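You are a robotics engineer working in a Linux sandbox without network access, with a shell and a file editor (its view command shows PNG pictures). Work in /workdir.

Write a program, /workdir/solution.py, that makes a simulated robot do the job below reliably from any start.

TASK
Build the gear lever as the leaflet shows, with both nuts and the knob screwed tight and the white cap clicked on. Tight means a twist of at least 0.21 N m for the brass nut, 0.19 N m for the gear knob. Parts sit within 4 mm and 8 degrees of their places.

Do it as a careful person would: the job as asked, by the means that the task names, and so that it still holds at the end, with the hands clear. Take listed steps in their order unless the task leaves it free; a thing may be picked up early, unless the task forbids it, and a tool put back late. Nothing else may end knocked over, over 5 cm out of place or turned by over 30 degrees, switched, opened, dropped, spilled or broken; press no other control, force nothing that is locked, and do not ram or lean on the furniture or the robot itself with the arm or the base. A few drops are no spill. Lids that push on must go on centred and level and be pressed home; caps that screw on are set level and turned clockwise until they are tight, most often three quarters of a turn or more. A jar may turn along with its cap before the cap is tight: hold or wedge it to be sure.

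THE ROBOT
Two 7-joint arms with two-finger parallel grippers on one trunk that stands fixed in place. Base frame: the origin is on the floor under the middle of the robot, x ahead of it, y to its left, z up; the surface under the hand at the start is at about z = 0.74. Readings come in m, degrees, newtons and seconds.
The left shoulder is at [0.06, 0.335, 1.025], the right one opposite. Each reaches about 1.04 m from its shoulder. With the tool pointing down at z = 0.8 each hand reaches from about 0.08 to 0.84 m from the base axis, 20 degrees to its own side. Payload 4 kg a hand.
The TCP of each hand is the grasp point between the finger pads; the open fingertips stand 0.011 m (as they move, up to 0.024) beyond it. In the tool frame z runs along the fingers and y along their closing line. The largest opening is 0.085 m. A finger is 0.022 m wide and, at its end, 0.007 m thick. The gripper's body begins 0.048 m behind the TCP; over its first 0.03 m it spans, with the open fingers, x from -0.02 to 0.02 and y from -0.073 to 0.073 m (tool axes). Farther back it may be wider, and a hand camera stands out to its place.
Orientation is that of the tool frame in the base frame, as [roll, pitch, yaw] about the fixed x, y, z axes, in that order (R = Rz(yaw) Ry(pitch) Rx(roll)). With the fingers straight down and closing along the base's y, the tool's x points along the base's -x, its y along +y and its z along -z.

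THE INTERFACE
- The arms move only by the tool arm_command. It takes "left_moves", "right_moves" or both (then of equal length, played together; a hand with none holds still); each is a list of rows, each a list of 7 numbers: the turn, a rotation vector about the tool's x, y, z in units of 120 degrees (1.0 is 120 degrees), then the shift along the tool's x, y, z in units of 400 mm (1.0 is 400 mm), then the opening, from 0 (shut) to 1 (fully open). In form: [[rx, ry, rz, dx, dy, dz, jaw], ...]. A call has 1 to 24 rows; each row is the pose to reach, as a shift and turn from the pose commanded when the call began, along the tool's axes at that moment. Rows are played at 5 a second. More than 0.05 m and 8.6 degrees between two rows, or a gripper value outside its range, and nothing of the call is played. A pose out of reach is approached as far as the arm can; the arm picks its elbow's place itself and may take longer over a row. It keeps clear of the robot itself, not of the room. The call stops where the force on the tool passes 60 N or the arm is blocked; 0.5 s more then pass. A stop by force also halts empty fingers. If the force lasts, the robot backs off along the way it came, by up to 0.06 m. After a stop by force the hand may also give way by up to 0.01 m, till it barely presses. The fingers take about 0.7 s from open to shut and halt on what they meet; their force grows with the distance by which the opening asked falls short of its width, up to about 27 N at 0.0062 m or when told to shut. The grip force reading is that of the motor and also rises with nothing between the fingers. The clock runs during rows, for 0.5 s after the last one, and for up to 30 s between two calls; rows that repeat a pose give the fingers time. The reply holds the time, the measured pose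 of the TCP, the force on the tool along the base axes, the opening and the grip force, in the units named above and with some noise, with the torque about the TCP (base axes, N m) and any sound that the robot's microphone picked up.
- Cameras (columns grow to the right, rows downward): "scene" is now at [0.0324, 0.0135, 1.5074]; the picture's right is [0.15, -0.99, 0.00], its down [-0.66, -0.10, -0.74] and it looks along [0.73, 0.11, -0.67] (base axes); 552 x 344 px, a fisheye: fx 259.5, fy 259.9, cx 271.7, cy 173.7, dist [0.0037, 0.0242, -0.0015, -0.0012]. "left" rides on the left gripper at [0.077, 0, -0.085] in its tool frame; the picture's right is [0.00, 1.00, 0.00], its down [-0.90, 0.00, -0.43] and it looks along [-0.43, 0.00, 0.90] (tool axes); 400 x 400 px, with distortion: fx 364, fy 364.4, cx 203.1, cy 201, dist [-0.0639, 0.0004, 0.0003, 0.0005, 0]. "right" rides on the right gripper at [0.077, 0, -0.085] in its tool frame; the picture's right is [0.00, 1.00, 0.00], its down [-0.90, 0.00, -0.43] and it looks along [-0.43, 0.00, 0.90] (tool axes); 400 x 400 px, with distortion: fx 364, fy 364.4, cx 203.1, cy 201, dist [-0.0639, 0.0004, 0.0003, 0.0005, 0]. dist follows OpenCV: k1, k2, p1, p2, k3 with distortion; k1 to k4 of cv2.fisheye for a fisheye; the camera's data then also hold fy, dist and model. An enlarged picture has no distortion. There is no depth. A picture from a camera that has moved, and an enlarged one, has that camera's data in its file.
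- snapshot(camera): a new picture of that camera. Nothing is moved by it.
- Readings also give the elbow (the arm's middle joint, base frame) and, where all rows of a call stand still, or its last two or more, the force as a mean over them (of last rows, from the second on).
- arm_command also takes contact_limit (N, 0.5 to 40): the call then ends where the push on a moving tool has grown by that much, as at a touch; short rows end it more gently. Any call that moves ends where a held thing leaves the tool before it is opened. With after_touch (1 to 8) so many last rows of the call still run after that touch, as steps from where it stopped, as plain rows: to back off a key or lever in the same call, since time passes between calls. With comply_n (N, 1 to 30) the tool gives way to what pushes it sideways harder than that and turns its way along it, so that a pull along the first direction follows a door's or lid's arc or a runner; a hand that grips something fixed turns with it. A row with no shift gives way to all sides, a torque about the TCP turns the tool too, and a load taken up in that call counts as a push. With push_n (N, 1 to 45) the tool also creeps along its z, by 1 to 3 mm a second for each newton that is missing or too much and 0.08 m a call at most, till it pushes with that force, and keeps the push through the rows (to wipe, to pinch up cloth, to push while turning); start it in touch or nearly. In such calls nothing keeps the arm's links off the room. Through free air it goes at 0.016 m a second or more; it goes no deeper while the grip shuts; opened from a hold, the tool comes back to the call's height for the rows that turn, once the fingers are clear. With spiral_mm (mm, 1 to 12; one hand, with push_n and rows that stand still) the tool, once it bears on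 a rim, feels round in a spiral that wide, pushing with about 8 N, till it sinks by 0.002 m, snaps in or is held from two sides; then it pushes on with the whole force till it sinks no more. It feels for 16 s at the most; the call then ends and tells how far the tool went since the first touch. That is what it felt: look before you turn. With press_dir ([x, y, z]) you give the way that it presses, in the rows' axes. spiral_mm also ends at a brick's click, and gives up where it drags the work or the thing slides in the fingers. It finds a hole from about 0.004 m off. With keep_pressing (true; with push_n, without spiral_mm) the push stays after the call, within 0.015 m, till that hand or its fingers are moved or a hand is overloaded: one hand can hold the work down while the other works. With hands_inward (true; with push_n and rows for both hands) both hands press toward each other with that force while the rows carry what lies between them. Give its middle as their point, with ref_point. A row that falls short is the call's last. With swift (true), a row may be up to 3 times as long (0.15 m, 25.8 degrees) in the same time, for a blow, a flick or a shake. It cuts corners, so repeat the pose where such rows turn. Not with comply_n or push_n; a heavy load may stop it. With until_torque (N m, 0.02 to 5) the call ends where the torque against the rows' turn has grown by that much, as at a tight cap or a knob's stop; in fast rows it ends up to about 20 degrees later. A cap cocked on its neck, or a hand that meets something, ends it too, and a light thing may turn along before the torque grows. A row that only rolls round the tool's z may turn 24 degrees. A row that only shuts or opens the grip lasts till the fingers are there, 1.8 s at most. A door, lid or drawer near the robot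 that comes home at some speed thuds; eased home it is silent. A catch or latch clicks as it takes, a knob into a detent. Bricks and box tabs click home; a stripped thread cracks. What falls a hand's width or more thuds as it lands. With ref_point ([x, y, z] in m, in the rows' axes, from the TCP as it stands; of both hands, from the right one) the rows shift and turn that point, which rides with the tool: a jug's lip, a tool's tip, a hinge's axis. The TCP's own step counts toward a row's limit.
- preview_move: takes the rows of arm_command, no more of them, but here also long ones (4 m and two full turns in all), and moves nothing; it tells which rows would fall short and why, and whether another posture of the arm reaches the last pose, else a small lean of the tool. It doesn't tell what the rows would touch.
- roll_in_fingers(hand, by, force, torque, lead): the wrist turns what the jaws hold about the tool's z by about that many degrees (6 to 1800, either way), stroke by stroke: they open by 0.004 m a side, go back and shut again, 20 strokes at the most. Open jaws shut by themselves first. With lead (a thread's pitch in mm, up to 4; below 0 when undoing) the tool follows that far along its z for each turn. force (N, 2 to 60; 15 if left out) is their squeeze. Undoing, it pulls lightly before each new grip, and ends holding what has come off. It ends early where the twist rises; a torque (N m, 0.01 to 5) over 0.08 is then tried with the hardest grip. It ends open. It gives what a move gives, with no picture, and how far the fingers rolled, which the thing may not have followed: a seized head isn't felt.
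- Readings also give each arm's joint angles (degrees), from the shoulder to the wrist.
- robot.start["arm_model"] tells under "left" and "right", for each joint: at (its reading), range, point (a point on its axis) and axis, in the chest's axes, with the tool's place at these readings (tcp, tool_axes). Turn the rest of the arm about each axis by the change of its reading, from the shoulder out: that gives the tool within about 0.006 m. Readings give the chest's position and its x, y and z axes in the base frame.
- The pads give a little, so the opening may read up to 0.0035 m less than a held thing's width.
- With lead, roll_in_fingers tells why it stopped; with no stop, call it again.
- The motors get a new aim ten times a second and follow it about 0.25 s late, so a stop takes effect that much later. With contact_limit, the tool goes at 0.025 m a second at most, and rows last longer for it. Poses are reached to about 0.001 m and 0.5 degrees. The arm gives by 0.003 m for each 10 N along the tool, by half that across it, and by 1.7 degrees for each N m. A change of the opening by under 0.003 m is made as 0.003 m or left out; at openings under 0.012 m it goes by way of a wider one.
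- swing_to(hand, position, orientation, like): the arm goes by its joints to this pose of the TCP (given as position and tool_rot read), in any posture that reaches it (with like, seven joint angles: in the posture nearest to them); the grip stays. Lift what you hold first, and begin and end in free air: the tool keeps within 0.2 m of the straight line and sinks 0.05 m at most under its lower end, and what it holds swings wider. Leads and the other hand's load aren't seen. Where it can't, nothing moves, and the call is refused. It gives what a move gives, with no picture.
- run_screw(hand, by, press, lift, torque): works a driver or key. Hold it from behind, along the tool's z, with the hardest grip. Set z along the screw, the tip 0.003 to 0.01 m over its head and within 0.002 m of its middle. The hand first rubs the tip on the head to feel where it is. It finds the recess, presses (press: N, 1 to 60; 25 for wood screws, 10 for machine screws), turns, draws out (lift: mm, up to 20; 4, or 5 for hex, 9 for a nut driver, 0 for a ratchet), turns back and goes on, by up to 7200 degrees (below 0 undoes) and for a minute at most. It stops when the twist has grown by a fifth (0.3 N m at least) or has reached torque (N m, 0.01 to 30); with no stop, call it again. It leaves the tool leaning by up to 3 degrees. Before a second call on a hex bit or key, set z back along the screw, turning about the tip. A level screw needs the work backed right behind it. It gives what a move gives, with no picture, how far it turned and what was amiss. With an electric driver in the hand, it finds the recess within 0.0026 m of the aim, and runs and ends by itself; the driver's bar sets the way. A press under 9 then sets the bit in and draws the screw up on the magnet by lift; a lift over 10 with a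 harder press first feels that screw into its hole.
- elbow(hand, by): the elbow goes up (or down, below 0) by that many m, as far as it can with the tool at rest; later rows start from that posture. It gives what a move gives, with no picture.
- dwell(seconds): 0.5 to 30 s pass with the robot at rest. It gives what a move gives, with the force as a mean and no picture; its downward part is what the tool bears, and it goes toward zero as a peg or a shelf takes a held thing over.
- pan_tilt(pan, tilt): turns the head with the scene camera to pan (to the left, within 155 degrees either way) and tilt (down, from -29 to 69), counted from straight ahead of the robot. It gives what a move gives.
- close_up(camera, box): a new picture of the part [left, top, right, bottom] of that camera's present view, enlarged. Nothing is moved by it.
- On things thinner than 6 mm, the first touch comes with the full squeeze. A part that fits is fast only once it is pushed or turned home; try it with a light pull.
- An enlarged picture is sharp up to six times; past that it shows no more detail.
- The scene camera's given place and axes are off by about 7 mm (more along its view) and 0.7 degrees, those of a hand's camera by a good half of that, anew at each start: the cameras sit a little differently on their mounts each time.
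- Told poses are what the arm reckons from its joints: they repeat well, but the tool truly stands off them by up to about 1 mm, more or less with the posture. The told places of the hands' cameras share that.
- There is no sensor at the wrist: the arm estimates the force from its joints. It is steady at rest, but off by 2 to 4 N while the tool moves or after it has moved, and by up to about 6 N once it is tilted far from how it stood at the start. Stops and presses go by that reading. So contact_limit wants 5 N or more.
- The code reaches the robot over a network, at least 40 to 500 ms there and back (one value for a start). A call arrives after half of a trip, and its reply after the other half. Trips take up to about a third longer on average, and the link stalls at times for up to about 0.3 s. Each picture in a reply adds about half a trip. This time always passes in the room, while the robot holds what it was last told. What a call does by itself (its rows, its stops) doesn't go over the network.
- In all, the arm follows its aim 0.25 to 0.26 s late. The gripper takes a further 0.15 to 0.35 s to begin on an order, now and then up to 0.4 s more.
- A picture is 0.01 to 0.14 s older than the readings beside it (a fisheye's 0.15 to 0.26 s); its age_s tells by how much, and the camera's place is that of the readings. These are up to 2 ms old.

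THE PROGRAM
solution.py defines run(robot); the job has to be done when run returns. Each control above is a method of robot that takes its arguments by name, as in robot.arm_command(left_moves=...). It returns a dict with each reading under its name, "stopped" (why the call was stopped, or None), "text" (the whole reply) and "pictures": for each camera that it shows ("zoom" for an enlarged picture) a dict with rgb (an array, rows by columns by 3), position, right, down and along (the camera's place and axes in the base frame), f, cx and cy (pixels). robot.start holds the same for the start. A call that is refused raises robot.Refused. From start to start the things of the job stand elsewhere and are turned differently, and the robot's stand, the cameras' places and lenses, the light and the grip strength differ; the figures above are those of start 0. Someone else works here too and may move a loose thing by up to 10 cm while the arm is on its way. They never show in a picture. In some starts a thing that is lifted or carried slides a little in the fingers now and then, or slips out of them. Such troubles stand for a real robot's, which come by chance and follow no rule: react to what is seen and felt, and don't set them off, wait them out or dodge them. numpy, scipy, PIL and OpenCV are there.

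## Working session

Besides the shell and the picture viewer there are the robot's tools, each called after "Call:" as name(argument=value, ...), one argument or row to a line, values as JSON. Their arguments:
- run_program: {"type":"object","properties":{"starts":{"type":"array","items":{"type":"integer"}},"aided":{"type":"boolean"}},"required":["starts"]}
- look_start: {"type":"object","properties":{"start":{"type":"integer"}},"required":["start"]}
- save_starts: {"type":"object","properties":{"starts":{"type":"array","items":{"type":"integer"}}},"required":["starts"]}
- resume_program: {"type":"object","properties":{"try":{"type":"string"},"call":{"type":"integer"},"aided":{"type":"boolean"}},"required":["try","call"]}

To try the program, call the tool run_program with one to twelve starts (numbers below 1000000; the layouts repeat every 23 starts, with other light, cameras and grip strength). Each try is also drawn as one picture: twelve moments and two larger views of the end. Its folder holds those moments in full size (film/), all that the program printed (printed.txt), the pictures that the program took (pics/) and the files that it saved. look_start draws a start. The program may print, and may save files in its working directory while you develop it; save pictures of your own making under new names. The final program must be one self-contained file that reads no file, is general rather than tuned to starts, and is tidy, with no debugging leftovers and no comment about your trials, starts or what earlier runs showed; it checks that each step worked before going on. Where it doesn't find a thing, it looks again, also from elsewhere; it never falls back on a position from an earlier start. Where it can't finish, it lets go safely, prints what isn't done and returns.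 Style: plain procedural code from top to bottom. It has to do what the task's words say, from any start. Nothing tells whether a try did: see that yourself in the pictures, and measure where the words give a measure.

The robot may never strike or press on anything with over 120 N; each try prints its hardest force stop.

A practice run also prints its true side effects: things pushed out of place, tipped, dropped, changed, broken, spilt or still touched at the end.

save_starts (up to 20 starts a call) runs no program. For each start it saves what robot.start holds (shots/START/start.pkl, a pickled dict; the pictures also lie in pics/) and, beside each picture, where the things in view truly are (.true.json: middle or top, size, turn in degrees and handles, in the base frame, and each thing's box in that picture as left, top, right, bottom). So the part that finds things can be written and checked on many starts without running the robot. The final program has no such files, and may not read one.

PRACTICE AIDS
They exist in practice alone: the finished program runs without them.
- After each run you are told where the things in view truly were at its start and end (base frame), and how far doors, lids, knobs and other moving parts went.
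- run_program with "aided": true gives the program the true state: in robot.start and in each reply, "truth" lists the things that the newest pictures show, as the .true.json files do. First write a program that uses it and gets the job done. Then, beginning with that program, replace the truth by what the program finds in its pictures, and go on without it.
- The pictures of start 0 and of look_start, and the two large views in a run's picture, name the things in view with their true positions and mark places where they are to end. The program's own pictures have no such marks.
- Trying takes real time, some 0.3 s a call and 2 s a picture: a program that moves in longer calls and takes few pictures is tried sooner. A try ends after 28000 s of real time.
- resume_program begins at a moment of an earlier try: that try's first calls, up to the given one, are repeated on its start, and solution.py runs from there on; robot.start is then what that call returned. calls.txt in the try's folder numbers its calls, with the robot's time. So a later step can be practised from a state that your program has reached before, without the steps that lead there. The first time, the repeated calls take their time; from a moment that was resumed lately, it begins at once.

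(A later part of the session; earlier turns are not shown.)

```bash
cd /workdir; cat src/c_vision.py src/d_search.py
```

```text
# ---------------------------------------------------------------- pictures and edge fitting

def told_camera(picture):
    T = shift(np.array(picture['position']))
    T[:3, :3] = Rotation.from_matrix(np.array([picture['right'], picture['down'], picture['along']]).T).as_matrix()
    return T


def camera(view):
    """The pose of a view's camera, corrected by the calibration of its mount."""
    fix = S['mount'][view['hand']]
    return view['told'] @ shift(fix[:3]) @ turn(np.degrees(fix[3:]))


def project(view, points):
    local = carried(inverse(camera(view)), points)
    return view['centre'] + view['f'] * local[..., :2] / np.maximum(local[..., 2:], 1e-3)


def in_picture(view, pixels):
    return ((pixels > 3) & (pixels < np.array(view['rgb'].shape[1::-1]) - 4)).all(-1)


def sample(image, pixels):
    flat = pixels.reshape(-1, pixels.shape[-2], 2).astype(np.float32)
    return cv2.remap(image, flat, None, cv2.INTER_LINEAR).reshape(pixels.shape[:-1] + image.shape[2:])


def behind_grippers(view, points):
    """Which points the grippers hide in a view."""
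    hidden = np.zeros(len(points), bool)
    for tool, opening in view['grippers']:
        middle, half = gripper_boxes(opening)
        middle, half = np.r_[middle[:5], middle[:4] * [1, -1, 1]], np.r_[half[:5], half[:4]] + [0.0005, 0, 0.0005]
        eye = carried(inverse(tool), camera(view)[:3, 3])
        ray = carried(inverse(tool), points)[:, None] - eye + 1e-9
        near, far = (middle - eye) / ray - half / np.abs(ray), (middle - eye) / ray + half / np.abs(ray)
        hidden |= (np.maximum(near.max(2), 0) < np.minimum(far.min(2), 1)).any(1)
    return hidden


def explained(view):
    """A view's mask of the pixels that are put down to a known large thing (1) or part (2)."""
    if 'explained' not in view:
        view['explained'] = np.zeros(view['rgb'].shape[:2], np.uint8)
    return view['explained']


def gradients(view):
    if 'slopes' not in view:
        smooth = cv2.GaussianBlur(np.log(cv2.GaussianBlur(view['rgb'].astype(np.float32), (0, 0), 0.7) + 45), (0, 0), 0.7)
        view['slopes'] = [cv2.Sobel(smooth, cv2.CV_32F, 1 - k, k, scale=0.125) for k in (0, 1)]
    return view['slopes']


def seen_contours(view, solids, pose, thin, others=()):
    """The contour points of a shape that a view shows, in the base frame."""
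    points, runs, rims = contours(solids, carried(inverse(pose), camera(view)[:3, 3]), thin, others)
    points, runs = carried(pose, points), runs @ pose[:3, :3].T
    pixels = project(view, points)
    keep = in_picture(view, pixels) & ~behind_grippers(view, points)
    return points[keep], runs[keep], rims[keep]


def edge_matches(view, points, runs, reach):
    """Pairs contour points with the nearest picture edge across them.

    Gives the direction across, the edge's offset along it in m, and the trust in each pair."""
    eye = camera(view)
    pixels = project(view, points)
    across = unit(np.cross(runs, points - eye[:3, 3]))
    normal = unit((across @ eye[:3, :3])[:, :2])
    scale = ((project(view, points + 1e-4 * across) - pixels) * normal).sum(1) / 1e-4
    width = max(reach * np.median(scale), 0.8)
    steps = np.arange(-np.ceil(2.5 * width) - 1, np.ceil(2.5 * width) + 2)
    gx, gy = (sample(g, pixels[:, None] + steps[:, None] * normal[:, None]) for g in gradients(view))
    nx, ny = normal[:, 0, None, None], normal[:, 1, None, None]
    strong = np.sqrt(((gx * nx + gy * ny) ** 2).sum(2))
    aslant = ((gx * ny - gy * nx) ** 2).sum(2)[:, 1:-1]
    before, here, after = strong[:, :-2], strong[:, 1:-1], strong[:, 2:]
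    peak = (here > before) & (here >= after)
    where = steps[1:-1] + np.where(peak, 0.5 * (before - after) / np.minimum(before - 2 * here + after, -1e-9), 0)
    trust = peak * here ** 2 / (here ** 2 + 6 * aslant + 0.02 ** 2) * np.exp(-0.5 * (where / width) ** 2)
    best = np.arange(len(points)), trust.argmax(1)
    return across, where[best] / scale, trust[best]


def fit(solids, pose, views, loose, reach=2.0, frame=np.eye(4), pivot=(0, 0, 0), others=(), mount=None, finest=0.3):
    """Moves a shape till its contours lie on the views' edges; gives the pose and how well they agree.

    loose: how far (mm, degrees) its pivot may shift and turn along and about the axes of frame.
    reach, finest: how far (mm) edges are sought at first and at last. others: solids in its own frame that may hide it.
    mount: a hand whose camera mount is corrected along with it."""
    first = pose = pose @ shift(pivot)
    spread = np.r_[np.array(loose[:3]) / 1000, np.radians(loose[3:]), [0.005, 0.005, 0.008], [0.008] * 3]
    axes = np.kron(np.diag([1.0, 1, 0, 0]), frame[:3, :3].T) + np.diag([0.0] * 6 + [1.0] * 6)
    stiffness = axes.T @ np.diag(spread ** -2.0) @ axes
    while True:
        gone = np.r_[(pose - first)[:3, 3], np.radians(turn_vector(pose @ inverse(first))), S['mount'].get(mount, np.zeros(6))]
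        H, g, agreed, counted = stiffness.copy(), -stiffness @ gone, 0.0, 10.0
        for view in views:
            points, runs, rims = seen_contours(view, solids, pose @ inverse(shift(pivot)), 2 if reach > 0.5 else 1, others)
            if len(points) < 5:
                continue
            across, offset, trust = edge_matches(view, points, runs, reach / 1000)
            column, row = project(view, points).astype(int).T
            own = explained(view)[row, column] == 0
            trust *= own
            J = np.c_[across, np.cross(points - pose[:3, 3], across), np.zeros((len(points), 6))]
            if view['hand'] == mount:
                eye = camera(view)
                J[:, 6:] = -np.c_[across @ eye[:3, :3], np.cross(points - eye[:3, 3], across) @ eye[:3, :3]]
            weight = trust / (0.0005 + reach / 1000) ** 2
            H += J.T @ (J * weight[:, None])
            g += J.T @ (weight * offset)
            agreed += trust @ (0.3 + 0.7 * rims)
            counted += (0.3 + 0.7 * rims) @ (0.4 + 0.6 * own)
        step = np.linalg.solve(H, g)
        pose = placed(turn(np.degrees(step[3:6])) @ pose, pose[:3, 3] + step[:3])
        if mount:
            S['mount'][mount] = S['mount'][mount] + step[6:]
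        if reach <= finest:
            return pose @ inverse(shift(pivot)), agreed / counted
        reach = max(finest, reach * 0.75)


# ---------------------------------------------------------------- finding things

# The colour of each thing, and the share of it that shows this colour at least. Steel mirrors the rest.
COLOURS = {'housing': ('blue', 0.3), 'first board': ('yellow', 0.5), 'second board': ('yellow', 0.5),
           'tray': ('pale', 0.3), 'shirts': ('blue', 0.7), 'leaflet': ('pale', 0.5),
           'blue seat': ('blue', 0.7), 'collar': ('red', 0.7), 'boot': ('black', 0.8), 'knob': ('black', 0.7),
           'cushion': ('black', 0.7), 'cap': ('pale', 0.7), 'cream seat': ('pale', 0.4), 'lever': ('steel', 0.3),
           'plate': ('warm', 0.5), 'nut': ('warm', 0.7), 'spacer': ('steel', 0.2), 'spring': ('warm', 0.6)}
FIXTURES = ('housing', 'first board', 'second board', 'tray', 'shirts', 'leaflet')
# Parts whose spin about their axis matters, and parts that go in either way up.
KEYED = ('lever', 'plate')
TWO_WAY = ('cushion', 'spacer', 'spring')


def colour_gains(views):
    """The channel gains that undo a camera's colour cast, from the boards: the yellowest large area."""
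    pixels = np.concatenate([cv2.blur(view['rgb'], (8, 8))[::8, ::8].reshape(-1, 3) for view in views]) + 1.0
    ratios = pixels / pixels[:, 1:2]
    ratios = ratios[(ratios[:, 2] < 0.8) & (pixels[:, 1] > 50)]
    if len(ratios) < 100:
        return np.ones(3)
    warmth = np.log(ratios[:, 0] * ratios[:, 2])
    return np.array([1.11, 1.0, 0.6]) / np.median(ratios[np.abs(warmth - np.percentile(warmth, 8)) < 0.04], 0)


def colour_mask(view, colour):
    if 'colours' not in view:
        r, g, b = np.moveaxis(np.log(cv2.blur(view['rgb'], (3, 3)) * np.float32(S['gains'][view['hand']]) + 12), 2, 0)
        red, blue, light = r - g, b - g, g - np.percentile(g[::4, ::4], 70)
        grey = (np.abs(red) < 0.15) & (blue > -0.24) & (blue < 0.15)
        view['colours'] = {'yellow': (np.abs(red - 0.1) < 0.06) & (np.abs(blue + 0.46) < 0.07), 'blue': blue - red > 0.28,
                           'red': (red > 0.45) & (blue > -0.25), 'black': grey & (light < -0.55), 'steel': grey,
                           'pale': grey & (light > -1.0), 'warm': (blue < -0.2) & (red < 0.55)}
    return view['colours'][colour]


def flesh(name):
    """Some points spread through a thing, where its colour is to be seen."""
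    if ('flesh', name) not in S:
        solids = SHAPES[name][:1]
        skin = skin_of(solids)
        points = np.random.default_rng(0).uniform(skin.min(0), skin.max(0), (2000, 3))
        S['flesh', name] = points[depth(solids, points) < -0.0003][:40]
    return S['flesh', name]


def colour_share(colour, points, views):
    """How many of these points have the colour in the views, as a share of those that show."""
    seen = [np.zeros(0)]
    for view in views:
        pixels = project(view, points)
        column, row = pixels[in_picture(view, pixels) & ~behind_grippers(view, points)].astype(int).T
        seen.append(colour_mask(view, colour)[row, column] & (explained(view)[row, column] < 2))
    seen = np.concatenate(seen)
    return seen.sum() / max(len(seen), 5)


def colour_match(name, pose, views):
    """From 0 to 1: how far a thing at this pose has its colour in the views; a large one, just up to its outline."""
    colour, share = COLOURS[name]
    if name not in FIXTURES:
        return min(1.0, colour_share(colour, carried(pose, flesh(name)), views) / share)
    edges = SHAPES[name][0]['edges']
    point, _, _, outward = np.moveaxis(edges[edges[:, 2, 2] > 0.5], 1, 0)
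    inside, outside = (colour_share(colour, carried(pose, point + way * outward), views) for way in (-0.012, 0.02))
    return max(0.0, inside - outside)


def silhouette(view, colour):
    """A view that shows only the large areas of one colour."""
    mask = cv2.morphologyEx(cv2.medianBlur(colour_mask(view, colour) * np.uint8(60), 7), cv2.MORPH_OPEN, np.ones((15, 15)))
    return {key: view[key] for key in ('hand', 'f', 'centre', 'told', 'grippers', 'distance')} | {'rgb': np.dstack([mask] * 3)}


def edge_maps(view, slack):
    """The picture in cells of slack (m): how strong an edge runs near each cell, for eight directions."""
    if ('maps', slack) not in view:
        gx, gy = gradients(view)
        xx, yy, xy = (gx * gx).sum(2), (gy * gy).sum(2), (gx * gy).sum(2)
        strength, angle = (xx + yy) / (xx + yy + 0.03 ** 2), np.arctan2(2 * xy, xx - yy)
        strength *= explained(view) == 0
        cell = max(1, round(0.6 * slack * view['f'] / view['distance']))
        brush = np.ones((2 * cell + 1,) * 2, np.uint8)
        maps = np.array([cv2.dilate(strength * np.maximum(0, np.cos(angle - k * np.pi / 4)), brush)[cell // 2::cell, cell // 2::cell]
                         for k in range(8)])
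        maps = np.maximum(maps - 0.6 * np.sort(maps, 0)[2], np.float32(0.25) * (explained(view)[cell // 2::cell, cell // 2::cell] == 1))
        view['maps', slack] = cell, np.pad(maps, ((0, 0), (1, 1), (1, 1)))
    return view['maps', slack]


def templates(name, attitudes, sight):
    """For each attitude, 64 contour points and their directions as seen along sight."""
    is_round = name not in FIXTURES and name != 'plate'
    points, runs = [], []
    for T in attitudes:
        x, y, z = sight @ T[:3, :3]
        polar = round(np.degrees(np.arccos(np.clip(z, -1, 1))) / 6) * 6 if is_round else 180 * int(z < 0)
        if (name, polar) not in S:
            eye = turn('y', polar)[:3, 2] * (0.35 if is_round else 3.0) + middle_of(name)
            point, run, rim = contours(SHAPES[name] if name == 'plate' else SHAPES[name][:1], eye)
            weight = np.cumsum(0.3 + 0.7 * rim)
            chosen = np.searchsorted(weight, (np.arange(64) + 0.5) / 64 * weight[-1])
            S[name, polar] = point[chosen], run[chosen]
        c, s = unit(np.array([x + 1e-9, y])) if is_round else (1, 0)
        axes = T[:3, :3] @ [[c, -s, 0], [s, c, 0], [0, 0, 1]]
        points.append(S[name, polar][0] @ axes.T + T[:3, 3])
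        runs.append(S[name, polar][1] @ axes.T)
    return np.array(points), np.array(runs)


def match(name, attitudes, spots, views, slack):
    """How well the thing's contours meet edges, for each of some neighbouring spots and each attitude."""
    total, count = np.zeros((len(spots), len(attitudes)), np.float32), np.full((len(spots), 1), 20)
    middle = spots.mean(0)
    for view in views:
        eye = camera(view)
        shown = (in_picture(view, project(view, spots)) & ~behind_grippers(view, spots)) | (name in FIXTURES)
        if not shown.any():
            continue
        points, runs = templates(name, attitudes, unit(eye[:3, 3] - middle))
        normal = np.cross(runs, points + middle - eye[:3, 3]) @ eye[:3, :3]
        cell, maps = edge_maps(view, slack)
        height, width = maps.shape[1:]
        layer = (np.round(np.arctan2(normal[..., 1], normal[..., 0]) * 8 / np.pi).astype(np.int32) % 8) * (height * width)
        offsets = np.moveaxis(points @ eye[:3, :3], 2, 0).astype(np.float32)
        scale, (left, top) = np.float32(view['f'] / cell), np.float32((view['centre'] + 0.5) / cell + 1)
        for i, (x, y, z) in zip(np.flatnonzero(shown), carried(inverse(eye), spots[shown]).astype(np.float32)):
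            zoom = scale / np.maximum(offsets[2] + z, 0.01)
            column = np.clip((offsets[0] + x) * zoom + left, 0, width - 1).astype(np.int32)
            row = np.clip((offsets[1] + y) * zoom + top, 0, height - 1).astype(np.int32)
            total[i] += maps.take(layer + row * width + column).sum(1)
        count[shown] += 64
    return total / (200 if name in FIXTURES else count)


def resting(name, tilts):
    """The attitudes in which a part may lie with these tilts, each over the origin."""
    attitudes = []
    for tilt in tilts:
        steps = 120 if name == 'lever' and tilt else max(1, round(18 * np.sin(np.radians(tilt)) ** 0.6))
        turns = [turn('z', a) @ turn('y', tilt) for a in np.arange(steps) * 360 / steps]
        if name == 'plate':
            turns = [turn('z', a) @ turn(axis, tilt) for a in range(0, 360 if tilt else 180, 5) for axis in ('xy' if tilt else 'x')]
        for T in turns:
            T = T @ shift(-middle_of(name))
            foot = carried(T, skin_of(SHAPES[name])[::3])[:, 2].min()
            lifts = (0.0, 0.008) if tilt == 0 else (-0.002,) if name == 'plate' else (-0.005, 0.001)
            attitudes += [shift(0, 0, lift - foot) @ T for lift in lifts]
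    return attitudes


def likely_spots(name, spots, views):
    """Those spots round which some view shows enough of the thing's colour and of edges."""
    colour, share = COLOURS[name]
    radius = np.linalg.norm(flesh(name)[:, :2], axis=1).mean() + 0.004
    likely = np.zeros(len(spots), bool)
    for view in views:
        size = (int(2 * radius * view['f'] / view['distance']) + 1,) * 2
        edges = (sum((g * g).sum(2) for g in gradients(view)) > 0.03 ** 2) & (explained(view) == 0)
        good = cv2.blur(colour_mask(view, colour).astype(np.float32), size) > 0.4 * share
        good &= cv2.blur(edges.astype(np.float32), (int(1.3 * size[0]),) * 2) > 0.03
        pixels = project(view, spots + UP * 0.01)
        seen = in_picture(view, pixels)
        seen[seen] = good[pixels[seen, 1].astype(int), pixels[seen, 0].astype(int)]
        seen[seen] = ~behind_grippers(view, spots[seen])
        likely |= seen
    return spots[likely]


def guesses(name, attitudes, spots, views, slack, many):
    """The best distinct poses of a coarse search over spots and attitudes."""
    if len(spots) == 0:
        return []
    tiles = np.unique((spots[:, :2] - spots[:, :2].min(0)) // (40 * slack), axis=0, return_inverse=True)[1].ravel()
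    scores = np.zeros((len(spots), len(attitudes)), np.float32)
    for tile in np.unique(tiles):
        scores[tiles == tile] = match(name, attitudes, spots[tiles == tile], views, slack)
    axes = np.array(attitudes)[:, :3, 0 if name in FIXTURES or name == 'plate' else 2]
    poses = []
    while len(poses) < many and scores.max() > 0.05:
        i, k = np.unravel_index(scores.argmax(), scores.shape)
        poses.append(shift(spots[i]) @ attitudes[k])
        scores[np.ix_(np.linalg.norm(spots - spots[i], axis=1) < 5 * slack, axes @ axes[k] > 0.85)] = 0
    return poses


def find_fixture(names, views):
    """Which of these large things, all of one outline, shows best where nothing is known yet: name, pose, score."""
    name, spots = names[0], grid((0.4, -0.9), (1.0, 0.9), 0.01)
    for other, pose in S['fixtures'].items():
        spots = spots[depth(SHAPES[other][:1], carried(inverse(pose), spots)) > 0.06]
    if name == 'shirts':
        spots = spots[spots[:, 1] < right_wall() + 0.22]
    tilt = turn('x', 60 if name == 'leaflet' else 0)
    yaws = range(0, 180, 4) if name == 'housing' or 'board' in name else range(-110, -69, 4)
    best = None, 0.0
    for source in (views, [silhouette(view, COLOURS[name][0]) for view in views]):
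        for guess in guesses(name, [turn('z', yaw) @ tilt for yaw in yaws], spots, source, 0.007, 5):
            pose, _ = fit(SHAPES[name][:1], guess, source, (30, 30, 0.1, 0.01, 0.01, 10), 10.0, finest=3.0)
            if colour_match(name, pose, views) > 0.2:
                pose, score = fit(SHAPES[name][:None if name == 'housing' else 1], pose, views, (9, 9, 0.1, 0.01, 0.01, 3), 4.0, finest=0.6)
                best = max(best, (pose, score * colour_match(name, pose, views)), key=lambda found: found[1])
    pose, score = best
    if 'board' in name and score:
        choices = [(other, pose @ turn('z', yaw)) for other in names for yaw in range(0, 360, 90)]
        name, pose = max(choices, key=lambda c: fit(SHAPES[c[0]][1:], c[1], views, (3, 3, 0.1, 0.01, 0.01, 1))[1])
        pose, _ = fit(SHAPES[name], pose, views, (5, 5, 0.1, 0.01, 0.01, 2), 4.0)
    return name, pose, score


def find_fixtures(kinds, views):
    """Finds those of these large things that are not known yet."""
    for kind in kinds:
        names = [name for name in FIXTURES if kind in name and name not in S['fixtures']]
        name, pose, score = find_fixture(names, views) if names else (None, None, 0.0)
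        if score > 0.06:
            S['fixtures'][name] = pose


def sunk(name, pose, things):
    """The share of a part that would lie inside the table or these (name, pose) things."""
    points = carried(pose, flesh(name))
    inside = points[:, 2] < TABLE - 0.003
    for other, place in things:
        inside |= depth(SHAPES[other], carried(inverse(place), points)) < -0.0015
    return inside.mean()


def judged(name, guess, views, reach=2.5):
    """Fits a part from a guess; gives how well it shows and its pose."""
    solids = SHAPES[name][:1] if name == 'lever' else SHAPES[name]
    pose, score = fit(solids, guess, views, (6, 6, 5, 15, 15, 15), reach, pivot=middle_of(name))
    return score * colour_match(name, pose, views) * max(0.0, 1 - 4 * sunk(name, pose, S['fixtures'].items())), pose


def explain(views, name, pose, margin=0.003):
    """Marks the pixels that a known thing accounts for: their edges count for nothing else."""
    for view in views:
        mask, mark = explained(view), 1 if name in FIXTURES else 2
        width = round(margin * view['f'] / view['distance'])
        for solid in SHAPES[name][:1 if name == 'leaflet' else None]:
            pixels = np.clip(project(view, carried(pose, solid['edges'][:, 0] + solid['at'])), -3000, 3000).astype(np.int32)
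            hull = cv2.convexHull(pixels)
            cv2.polylines(mask, [hull], True, mark, 2 * width + 1)
            if 'board' not in name or solid is not SHAPES[name][0]:
                cv2.fillConvexPoly(mask, hull, mark)
        view.pop(('maps', 0.002), None)


def candidates(name, spots, views, many):
    """Poses over these spots at which a part may lie, each after its score, the best first."""
    likely, poses = likely_spots(name, spots, views), []
    if name != 'lever':
        poses += guesses(name, resting(name, (0,)), likely, views, 0.002, many)
    elif 'first board' in S['fixtures']:
        socket = S['fixtures']['first board'] @ shift(-0.08, 0.074, 0.01)
        poses += [socket] * int((np.linalg.norm(spots - socket[:3, 3], axis=1) < 0.02).any())
    tilts = {'lever': (95,), 'plate': (17,), 'spacer': (70, 90), 'spring': (30, 60, 90), 'cushion': (20, 40, 65)}
    poses += guesses(name, resting(name, tilts.get(name, (20, 40, 65, 90, 115, 135, 155, 180))), likely, views, 0.002, many)
    return sorted((judged(name, pose, views) for pose in poses), key=lambda candidate: -candidate[0])


def free_spots(low, high):
    """Spots of the table and the boards between two corners, but not beyond the tray or the shirts."""
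    spots = grid(low, high, 0.003)
    for name, pose in S['fixtures'].items():
        near = depth(SHAPES[name][:2 if name == 'leaflet' else 1], carried(inverse(pose), spots + UP * 0.005)) < 0.002
        spots[near, 2] = TABLE + 0.01
        spots = spots[~near | ('board' in name)]
        if name in ('tray', 'shirts'):
            spots = spots[(pose[1, 3] - spots[:, 1]) * pose[1, 3] > 0]
    return spots


def find_parts(wanted, spots, views):
    """A list of (name, pose) for those of the wanted parts that show. Small ones are sought in what large ones leave."""
    found = []
    for group in (('blue seat', 'collar', 'plate', 'lever'), ('boot', 'knob', 'cushion', 'cream seat'), ('cap', 'nut'), ('spacer',), ('spring',)):
        offers = [(score, name, pose) for name in group if name in wanted
                  for score, pose in candidates(name, spots, views, 4 + 4 * wanted.count(name))]
        for score, name, pose in sorted(offers, key=lambda offer: -offer[0]):
            if score > 0.1 and [other for other, _ in found].count(name) < wanted.count(name) and colour_match(name, pose, views) > 0.6:
                found.append((name, pose))
                explain(views, name, pose, 0.0015)
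    return found
```

```bash
cd /workdir; cat src/e_room.py src/f_arm.py src/g_look.py src/h_run.py src/z_collect.py
```

```text
# ---------------------------------------------------------------- room for the gripper

MAP_CORNER = np.array([0.1, -1.0])
MAP_CELLS = (1050, 2000)


def gripper_points(opening):
    """Points on the gripper's skin in the tool frame, closest together on the fingers."""
    key = 'gripper', round(opening * 2000)
    if key not in S:
        points = []
        for i, (middle, half, spacing) in enumerate(zip(*gripper_boxes(opening), (4, 5, 7, 9, 10, 15, 12, 20, 30))):
            cube = np.stack(np.meshgrid(*[np.linspace(-1, 1, int(2000 * h / spacing) + 2) for h in half]), -1).reshape(-1, 3)
            skin = middle + half * cube[np.abs(cube).max(1) == 1]
            points += [skin, skin * [1, -1, 1]] if i < 4 else [skin]
        S[key] = np.concatenate(points).astype(np.float32)
    return S[key]


def hand_points(hand):
    """Points on a gripper as it stands and on what it holds, in its tool frame."""
    points = gripper_points(max(S['opening'][hand], width(hand)))[::3]
    if hand in S['held']:
        name, grip = S['held'][hand]
        points = np.r_[points, carried(grip, skin_of(SHAPES[name])[::5])]
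    return points


def map_cells(points):
    return tuple(np.clip((points[..., k] - MAP_CORNER[k]) * 1000, 0, MAP_CELLS[k] - 1).astype(np.int32) for k in (0, 1))


def right_wall():
    """The y of the wall beyond the shirts, which lie next to the right board; till that is found, it is taken to be near."""
    return min([pose[1, 3] for name, pose in S['fixtures'].items() if 'board' in name] + [-0.2]) - 0.46


def relief(without=None, hand=None):
    """A map, in cells of 1 mm, of how high the known things stand: all but one part, and with one hand."""
    things = [*S['fixtures'].items(), *(part for part in S['parts'] if part is not without)]
    points = [carried(pose, np.r_[solid['skin'], solid['edges'][:, 0]] + solid['at']) for name, pose in things for solid in SHAPES[name]]
    points = np.concatenate(points + [carried(tool(hand), hand_points(hand)) if hand else np.zeros((0, 3))])
    heights = np.full(MAP_CELLS, TABLE, np.float32)
    np.maximum.at(heights, map_cells(points), points[:, 2].astype(np.float32))
    behind = S['fixtures']['leaflet'][0, 3] + 0.16 if 'leaflet' in S['fixtures'] else 0.95
    row, column = map_cells(np.array([behind, right_wall()]))
    heights[row:], heights[:, :column] = 2.0, 2.0
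    return cv2.morphologyEx(heights, cv2.MORPH_CLOSE, np.ones((5, 5)))


def padded(heights, margin):
    """The map with everything wider by margin (mm) and a little higher; narrower if it is below zero."""
    brush = cv2.getStructuringElement(cv2.MORPH_ELLIPSE if margin < 6 else cv2.MORPH_RECT, (2 * abs(margin) + 1,) * 2)
    return (cv2.dilate if margin > 0 else cv2.erode)(heights, brush) + np.float32(margin / 1000 if margin > 6 else min(margin, 3) / 2000)


def intrusion(heights, poses, points):
    """For each tool pose: how far it would have to rise for these points to clear the map."""
    poses = np.asarray(poses, np.float32)
    world = points.astype(np.float32) @ poses[:, :3, :3].transpose(0, 2, 1) + poses[:, None, :3, 3]
    return (heights[map_cells(world)] - world[..., 2]).max(1)


def gap_to_gripper(opening, poses, points):
    """For each tool pose, given in another gripper's frame: how far these points stay from that gripper."""
    poses = np.asarray(poses, np.float32)
    x, y, z = np.moveaxis(points @ poses[:, :3, :3].transpose(0, 2, 1) + poses[:, None, :3, 3], 2, 0)
    gap = np.full(len(poses), np.inf)
    for m, h in zip(*np.float32(gripper_boxes(opening))):
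        outside = np.maximum(np.maximum(abs(x - m[0]) - h[0], abs(abs(y) - m[1]) - h[1]), abs(z - m[2]) - h[2])
        gap = np.minimum(gap, outside.min(1))
    return gap


def postures(hand, poses):
    """For each tool pose: how awkward it is for the arm (over 100: out of reach), and the arm's joint angles.

    The arm picks its elbow's place itself, so a pose has to suit it with the elbow in, up and out."""
    upper, fore = 0.4207, 0.3143
    mirror = np.array([1.0, SIDE[hand], 1.0])
    x, z, position = (np.asarray(poses)[:, None, :3, k] * mirror for k in (0, 2, 3))
    reach = position - 0.3095 * z - [0.06, 0.335, 1.025]
    span = np.linalg.norm(reach, axis=-1, keepdims=True)
    along = reach / span
    above = unit(UP - along * along[..., 2:])
    swivel = np.radians([[-10.0], [8.0], [30.0]])
    foot = np.clip((upper ** 2 - fore ** 2 + span ** 2) / (2 * span), -upper, upper)
    elbow = foot * along + np.sqrt(upper ** 2 - foot ** 2) * (np.cos(swivel) * above + np.sin(swivel) * np.cross(above, along))
    ex, ey, ez = np.eye(3)
    angles = []
    for link in (unit(elbow), unit(reach - elbow), z + 0 * elbow):
        a = np.arctan2((link * ey).sum(-1), (link * ex).sum(-1))[..., None]
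        b = np.arccos(np.clip((link * ez).sum(-1), -1, 1))[..., None]
        ex, ey = np.cos(a) * ex + np.sin(a) * ey, np.cos(a) * ey - np.sin(a) * ex
        ex, ez = np.cos(b) * ex - np.sin(b) * ez, link
        angles += [a, b]
    angles = np.degrees(np.concatenate(angles + [np.arctan2(-(x * ey).sum(-1), -(x * ex).sum(-1))[..., None]], -1))
    slack = ([150, 120, 150, 140, 140, 114, 162] - np.abs(angles[:, 1])).min(1)
    bend, span = angles[..., 5].min(1), span[:, 0, 0]
    to_wall = SIDE[hand] * (0.335 + elbow[:, 2, 1]) - right_wall()
    strain = np.array([1 - slack / 25, (35 - bend) / 12, (span - 0.68) / 0.03, (0.15 - to_wall) / 0.04])
    beyond = (slack < 0) | (bend < 16) | (span > 0.726) | (span < 0.3) | (to_wall < 0.08)
    return (np.clip(strain, 0, 2) ** 2).sum(0) + 100 * beyond, angles[:, 1] * [-1, 1, 1, 1, 1, 1, 1]


# ---------------------------------------------------------------- moving the arms

def call(control, **arguments):
    """Uses a control of the robot and keeps its readings."""
    try:
        reply = getattr(S['robot'], control)(**arguments)
    except S['robot'].Refused as refusal:
        raise RuntimeError(f'{control} was refused: {refusal}') from None
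    if 'left_position' in reply:
        S['now'] = reply
    return reply


def tool(hand):
    T = shift(np.array(S['now'][hand + '_position']))
    T[:3, :3] = Rotation.from_euler('xyz', S['now'][hand + '_tool_rot'], degrees=True).as_matrix()
    return T


def width(hand):
    return S['now'][hand + '_width']


def joints(hand):
    return np.array(S['now'][hand + '_joint angles'])


def row(hand, step=np.eye(4), opening=None):
    """One row of arm_command; the jaws keep their last order unless a new opening is given."""
    if opening is not None:
        S['opening'][hand] = float(np.clip(opening, 0, FULL_OPENING))
    return [*(turn_vector(step) / 120).tolist(), *(step[:3, 3] / 0.4).tolist(), S['opening'][hand] / FULL_OPENING]


def command(hand, rows, **options):
    """Plays rows for one hand; gives why they were stopped, if they were."""
    return call('arm_command', **{hand + '_moves': rows}, **options)['stopped']


def jaws(hand, opening):
    command(hand, [row(hand, opening=opening)])


def play(hand, poses, **options):
    """Leads the TCP through poses in as many calls as it takes; gives why it was stopped, if it was."""
    start = tool(hand)
    while poses:
        steps = [inverse(start) @ pose for pose in poses[:24]]
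        count = next((i for i, step in enumerate(steps) if np.linalg.norm(turn_vector(step)) > 150), len(steps))
        stopped = command(hand, [row(hand, step) for step in steps[:count]], **options)
        if stopped:
            return stopped
        start, poses = poses[count - 1], poses[count:]
    return None


def roll_between(start, end):
    return heading(inverse(turn(swing(start[:3, 2], end[:3, 2])) @ start) @ end)


def between(start, end, roll, share):
    """A pose part of the way along a straight line; the tool's z swings the short way while the tool rolls about it."""
    attitude = turn(swing(start[:3, 2], end[:3, 2]), share) @ start @ turn('z', roll * share)
    return placed(attitude, (start + share * (end - start))[:3, 3])


def line(start, end, step=0.04, roll=None):
    roll = roll_between(start, end) if roll is None else roll
    bend = np.linalg.norm(swing(start[:3, 2], end[:3, 2]))
    count = int(np.ceil(max(np.linalg.norm((end - start)[:3, 3]) / step, np.hypot(bend, roll) / 7.8, 1)))
    return [between(start, end, roll, (i + 1) / count) for i in range(count)]


def arrive(hand, poses):
    """Plays poses through free air and makes sure that the hand got to the last."""
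    stopped = play(hand, poses + poses[-1:])
    if stopped:
        raise RuntimeError(f'the {hand} hand was stopped: {stopped}')
    miss = inverse(poses[-1]) @ tool(hand)
    if np.linalg.norm(miss[:3, 3]) > 0.008 or np.linalg.norm(turn_vector(miss)) > 4:
        raise RuntimeError(f'the {hand} hand fell short of its aim')
    if S['now'][hand + '_elbow'][1] < right_wall() + 0.12:
        call('elbow', hand=hand, by=0.06)


def glide(hand, goal, step=0.03):
    arrive(hand, line(tool(hand), goal, step))


def settle(hand, goal):
    """Glides to a pose and takes out what the arm lags behind it."""
    glide(hand, goal, 0.02)
    for _ in range(3):
        if np.linalg.norm((tool(hand) - goal)[:3, 3]) < 0.0003:
            break
        play(hand, [goal] * 2)


def feel(hand, goal, force=10):
    """Goes slowly toward a pose till the push has grown by force; gives how far it stayed short."""
    stopped = play(hand, line(tool(hand), goal, 0.005), contact_limit=force)
    if stopped and 'left the tool' in stopped:
        raise RuntimeError('the part slipped out of the fingers')
    return np.linalg.norm((tool(hand) - goal)[:3, 3]) if stopped else 0.0


def within_reach(hand, pose):
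    """The pose, drawn in level toward the shoulder if the arm is too short for it."""
    reach = pose[:3, 3] - 0.3095 * pose[:3, 2] - [0.06, 0.335 * SIDE[hand], 1.025]
    excess = np.hypot(*reach[:2]) - np.sqrt(max(0.715 ** 2 - reach[2] ** 2, 0.1))
    return shift(-max(excess, 0) * unit(reach * [1, 1, 0])) @ pose


def route(hand, goal):
    """The poses of the shortest of some ways to a goal that keeps clear of everything known."""
    start, points, heights = tool(hand), hand_points(hand), relief(hand=OTHER[hand])
    near, far = padded(heights, 4), padded(heights, 18)
    roll = roll_between(start, goal)
    unwound = SIDE[hand] * (postures(hand, [goal])[1][0, 6] - joints(hand)[6])
    roll += 360 * round((unwound - roll) / 360)
    ways = [line(start, goal, roll=roll)]
    for rise in (0, 0.04, 0.08, 0.13, 0.2):
        first, last = (within_reach(hand, shift(0, 0, max(start[2, 3], goal[2, 3]) + rise - pose[2, 3]) @ pose) for pose in (start, goal))
        for back in (0, 0.12, 0.24):
            middle = within_reach(hand, shift(-back, 0, 0) @ between(first, last, roll, 0.5))
            ways.append(line(start, first) + line(first, middle, roll=roll / 2) + line(middle, last, roll=roll / 2) + line(last, goal))
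    best = np.inf, None
    for poses in sorted(ways, key=len):
        if len(poses) < best[0]:
            dense = np.r_[poses, (np.array([start] + poses[:-1]) + poses) / 2]
            cost = len(poses) + np.minimum(postures(hand, poses)[0] / 3, 20).sum()
            cost += 6 * (intrusion(far, dense, points) > 0).sum() + 200 * (intrusion(near, dense, points) > 0).sum()
            best = min(best, (cost, poses), key=lambda way: way[0])
    return best[1]


def untangle(hand):
    """If the wrist has flipped over or the elbow has rolled aside, swings the arm to a plain posture over the free table."""
    angles = joints(hand)
    if angles[5] > 6 and abs(angles[2]) < 110 and abs(angles[4]) < 155:
        return
    pose = tool(hand)
    raised = shift(0, 0, max(0.0, 1.04 - pose[2, 3])) @ pose
    play(hand, line(pose, raised) + line(raised, shift(min(0.0, 0.5 - pose[0, 3]), 0, 0) @ raised))
    goal = shift(0.48, 0.25 * SIDE[hand], 1.04) @ tool_down(0)
    call('swing_to', hand=hand, position=goal[:3, 3].tolist(), orientation=[180.0, 0.0, 0.0], like=postures(hand, [goal])[1][0].tolist())


def park(hand):
    """Takes a hand out to its own side, where the other one cannot meet it."""
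    goal = shift(0.42, 0.03 + 0.43 * SIDE[hand], 1.02) @ tool_down(20 * SIDE[hand])
    if np.linalg.norm((tool(hand) - goal)[:3, 3]) > 0.02:
        untangle(hand)
        arrive(hand, route(hand, goal))


def travel(hand, goal):
    """Takes a hand to a pose, with the other one out of the way unless that holds something."""
    if OTHER[hand] not in S['held']:
        park(OTHER[hand])
    untangle(hand)
    arrive(hand, route(hand, goal))


# ---------------------------------------------------------------- looking

def zoom(hand, box):
    """A view of a part of a hand camera's field."""
    picture = call('close_up', camera=hand, box=[int(edge) for edge in box])['pictures']['zoom']
    return {'hand': hand, 'rgb': picture['rgb'], 'f': picture['f'], 'centre': np.array([picture['cx'], picture['cy']]),
            'told': told_camera(picture), 'grippers': [(tool(side), width(side)) for side in SIDE]}


def look(hand, target, size):
    """An enlarged view, about size wide, of a point that the hand's camera faces."""
    x, y, z = carried(inverse(camera({'hand': hand, 'told': tool(hand) @ LENS})), target)
    half = np.clip(182 * size / z, 34, 200)
    u, v = np.clip(200 + 364 * np.array([x, y]) / z * (1 - 0.064 * (x * x + y * y) / z ** 2), half, 400 - half)
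    return zoom(hand, [u - half, v - half, u + half, v + half]) | {'distance': z}


def overview(hand):
    """The whole field of a hand's camera at twice its sharpness, joined from four enlarged views."""
    quarters = [zoom(hand, [u, v, u + 210, v + 210]) for v in (0, 190) for u in (0, 190)]
    joined, filled = np.zeros((756, 756, 3), np.float32), np.zeros((756, 756), bool)
    for quarter in quarters:
        scale = quarters[0]['f'] / quarter['f']
        warp = np.c_[scale * np.eye(2), 378 - scale * quarter['centre']]
        new = cv2.warpAffine(quarter['rgb'], warp, (756, 756), borderMode=cv2.BORDER_REPLICATE).astype(np.float32)
        own = cv2.warpAffine(np.ones(quarter['rgb'].shape[:2], np.uint8), warp, (756, 756), flags=cv2.INTER_NEAREST) > 0
        if (own & filled).any():
            new *= joined[own & filled].mean() / new[own & filled].mean()
        joined[own | ~filled] = new[own | ~filled]
        filled |= own
    return quarters[0] | {'rgb': np.clip(joined, 0, 255).astype(np.uint8), 'centre': np.array([378.0, 378.0]), 'distance': 0.45}


def survey(hand, nearer=0.0):
    """Overviews of a hand's side of the table."""
    views = []
    for x, y in ((0.68, 0.42), (0.59, 0.3), (0.68, 0.17), (0.59, 0.04)):
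        attitude = tool_down(0, 25.5)
        station = np.array([x - nearer, y * SIDE[hand], TABLE + 0.45])
        travel(hand, placed(attitude, station - attitude[:3, :3] @ LENS[:3, 3]))
        views.append(overview(hand))
    return views


def sight_from(azimuth, slant):
    return (turn('z', azimuth) @ turn('y', slant))[:3, 2]


def toward_shoulder(hand, point):
    return np.degrees(np.arctan2(0.335 * SIDE[hand] - point[1], 0.06 - point[0]))


def look_round(hand, target, size, sights, many, without=None):
    """Views of a point along the first few of these sights that are open and within the hand's reach."""
    views, heights = [], relief(without, OTHER[hand])
    clear, nearest = padded(relief(None, OTHER[hand]), 22), max(0.2, 1.4 * size)
    for sight in sights:
        ray = target + sight * np.arange(0.008, nearest, 0.002)[:, None]
        if len(views) == many or (OTHER[hand] not in S['held'] and (heights[map_cells(ray)] > ray[:, 2]).sum() > 3):
            continue
        ranges = np.repeat(nearest + np.array([0, 0.05, 0.12]), 12)
        poses = [shift(target + sight * distance) @ turn(swing(UP, -sight)) @ turn('z', 30 * i) @ inverse(LENS) for i, distance in enumerate(ranges)]
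        cost, angles = postures(hand, poses)
        cost += 15 * ranges + np.abs(angles - joints(hand)).max(1) / 100 + np.abs(angles[:, 6]) / 200
        cost += 100 * (intrusion(clear, poses, hand_points(hand)) > 0)
        if cost.min() < 100:
            travel(hand, poses[cost.argmin()])
            views.append(look(hand, target, size))
    if not views:
        raise RuntimeError('there is no open view')
    return views


def sights_from_above(hand, target):
    home = toward_shoulder(hand, target)
    return [sight_from(home + side, slant) for side, slant in
            ((-65, 38), (0, 12), (65, 38), (0, 42), (-30, 30), (30, 30), (-120, 22), (120, 22), (0, 25))]


def calibrate(hand):
    """Measures how a hand's camera sits on its mount, from views of the housing with the wrist turned."""
    pose, views = S['fixtures']['housing'], []
    target = pose[:3, 3] + UP * 0.05
    for roll, tilt, distance in ((0, 35, 0.22), (-100, 20, 0.27), (100, 20, 0.27), (0, 50, 0.4)):
        attitude = tool_down(toward_shoulder(hand, target) + 180, tilt) @ turn('z', roll * SIDE[hand])
        travel(hand, within_reach(hand, placed(attitude, target - carried(attitude @ LENS, UP * distance))))
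        views.append(look(hand, target, 0.2))
    for reach in (10.0, 3.0):
        pose, score = fit(SHAPES['housing'], pose, views, (10, 10, 0.02, 0.01, 0.01, 5), reach, mount=hand)
    if score < 0.3:
        S['mount'][hand] = np.zeros(6)
        del S['fixtures']['housing']
        raise RuntimeError('the housing is not where it seemed to be')
    S['fixtures']['housing'] = pose


def nearer_hand(point):
    return 'left' if point[1] > 0 else 'right'


def close_look(part):
    """Close views of a loose part."""
    name, target = part[0], centre(*part)
    hand = nearer_hand(target)
    if width(hand) < 0.06:
        jaws(hand, FULL_OPENING)
    return look_round(hand, target, 0.19 if name in KEYED else 0.09, sights_from_above(hand, target), 3, part)


def refind(part, views):
    """The best score and pose of a loose part that lies near its last known place, in any attitude."""
    name, (x, y, _) = part[0], centre(*part)
    reach = 0.036 if name == 'lever' else 0.018
    offers = candidates(name, free_spots((x - reach, y - reach), (x + reach, y + reach)), views, 6) + [judged(*part, views)]
    score, pose = max((judged(name, pose, views, 1.0) for _, pose in sorted(offers, key=lambda offer: -offer[0])[:3]), key=lambda offer: offer[0])
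    if name in TWO_WAY and pose[2, 2] < 0:
        pose = flipped(name, pose)
    return score, pose


def begin(robot):
    S.clear()
    SHAPES.update(make_shapes())
    S.update(robot=robot, now=robot.start, fixtures={}, parts=[], held={}, gains={},
             opening={hand: min(FULL_OPENING, robot.start[hand + '_width']) for hand in SIDE}, mount={hand: np.zeros(6) for hand in SIDE})


import pickle,time,sys
sys.path.insert(0,'/workdir')
NAMES={'lever housing':'housing','gear lever':'lever','cream ball seat':'cream seat','blue ball seat':'blue seat','rubber cushion':'cushion','cover plate':'plate','cover spacer':'spacer','lever boot':'boot','reverse collar':'collar','collar spring':'spring','brass nut':'nut','gear knob':'knob','gate cap':'cap'}
PARTS=['cream seat','lever','blue seat','cushion','spacer','spacer','plate','nut','nut','boot','collar','spring','knob','cap']
def bare(vs): return [{k:v[k] for k in ('hand','rgb','f','centre','told','grippers','distance')} for v in vs]
def run(robot):
    cv2.setNumThreads(1)
    begin(robot); T={}; E=[]; _call=globals()['call']
    def spy(control,**a):
        r=_call(control,**a)
        for t in r.get('truth',[]):
            if t['name'] in NAMES: T[t['name'],tuple(t['centre'])]=t
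        if control in('arm_command','elbow'): E.append((control,{h:(tool(h),r[h+'_elbow'],r[h+'_joint angles']) for h in SIDE}))
        return r
    globals()['call']=spy
    V=[]; D={}
    for hand in SIDE:
        views=survey(hand); S['gains'][hand]=colour_gains(views); find_fixtures(['housing'],views); calibrate(hand); V+=bare(views)
        D[hand]=S['fixtures']['housing']
    find_fixtures(['board','board','tray','leaflet','shirts'],V); V=bare(V)
    D.update(V=V,mount=S['mount'],gains=S['gains'],fixtures=S['fixtures'],T=list(T.values()),close=[],E=E)
    pickle.dump(D,open('data.pkl','wb'))
    for t in D['T']:
        n=NAMES[t['name']]
        if n!='housing': S['parts'].append((n,shift(np.array(t['centre']))@turn('y',t['tilt']*(n!='lever' or t['tilt']>20))@shift(-middle_of(n))))
    for part in sorted(S['parts'],key=lambda p:-p[1][1,3]):
        try: D['close'].append((part,bare(close_look(part))))
        except RuntimeError as e: print(part[0],e)
    pickle.dump(D,open('data.pkl','wb')); print([len(c[1]) for c in D['close']],S['now']['time_s'])
```

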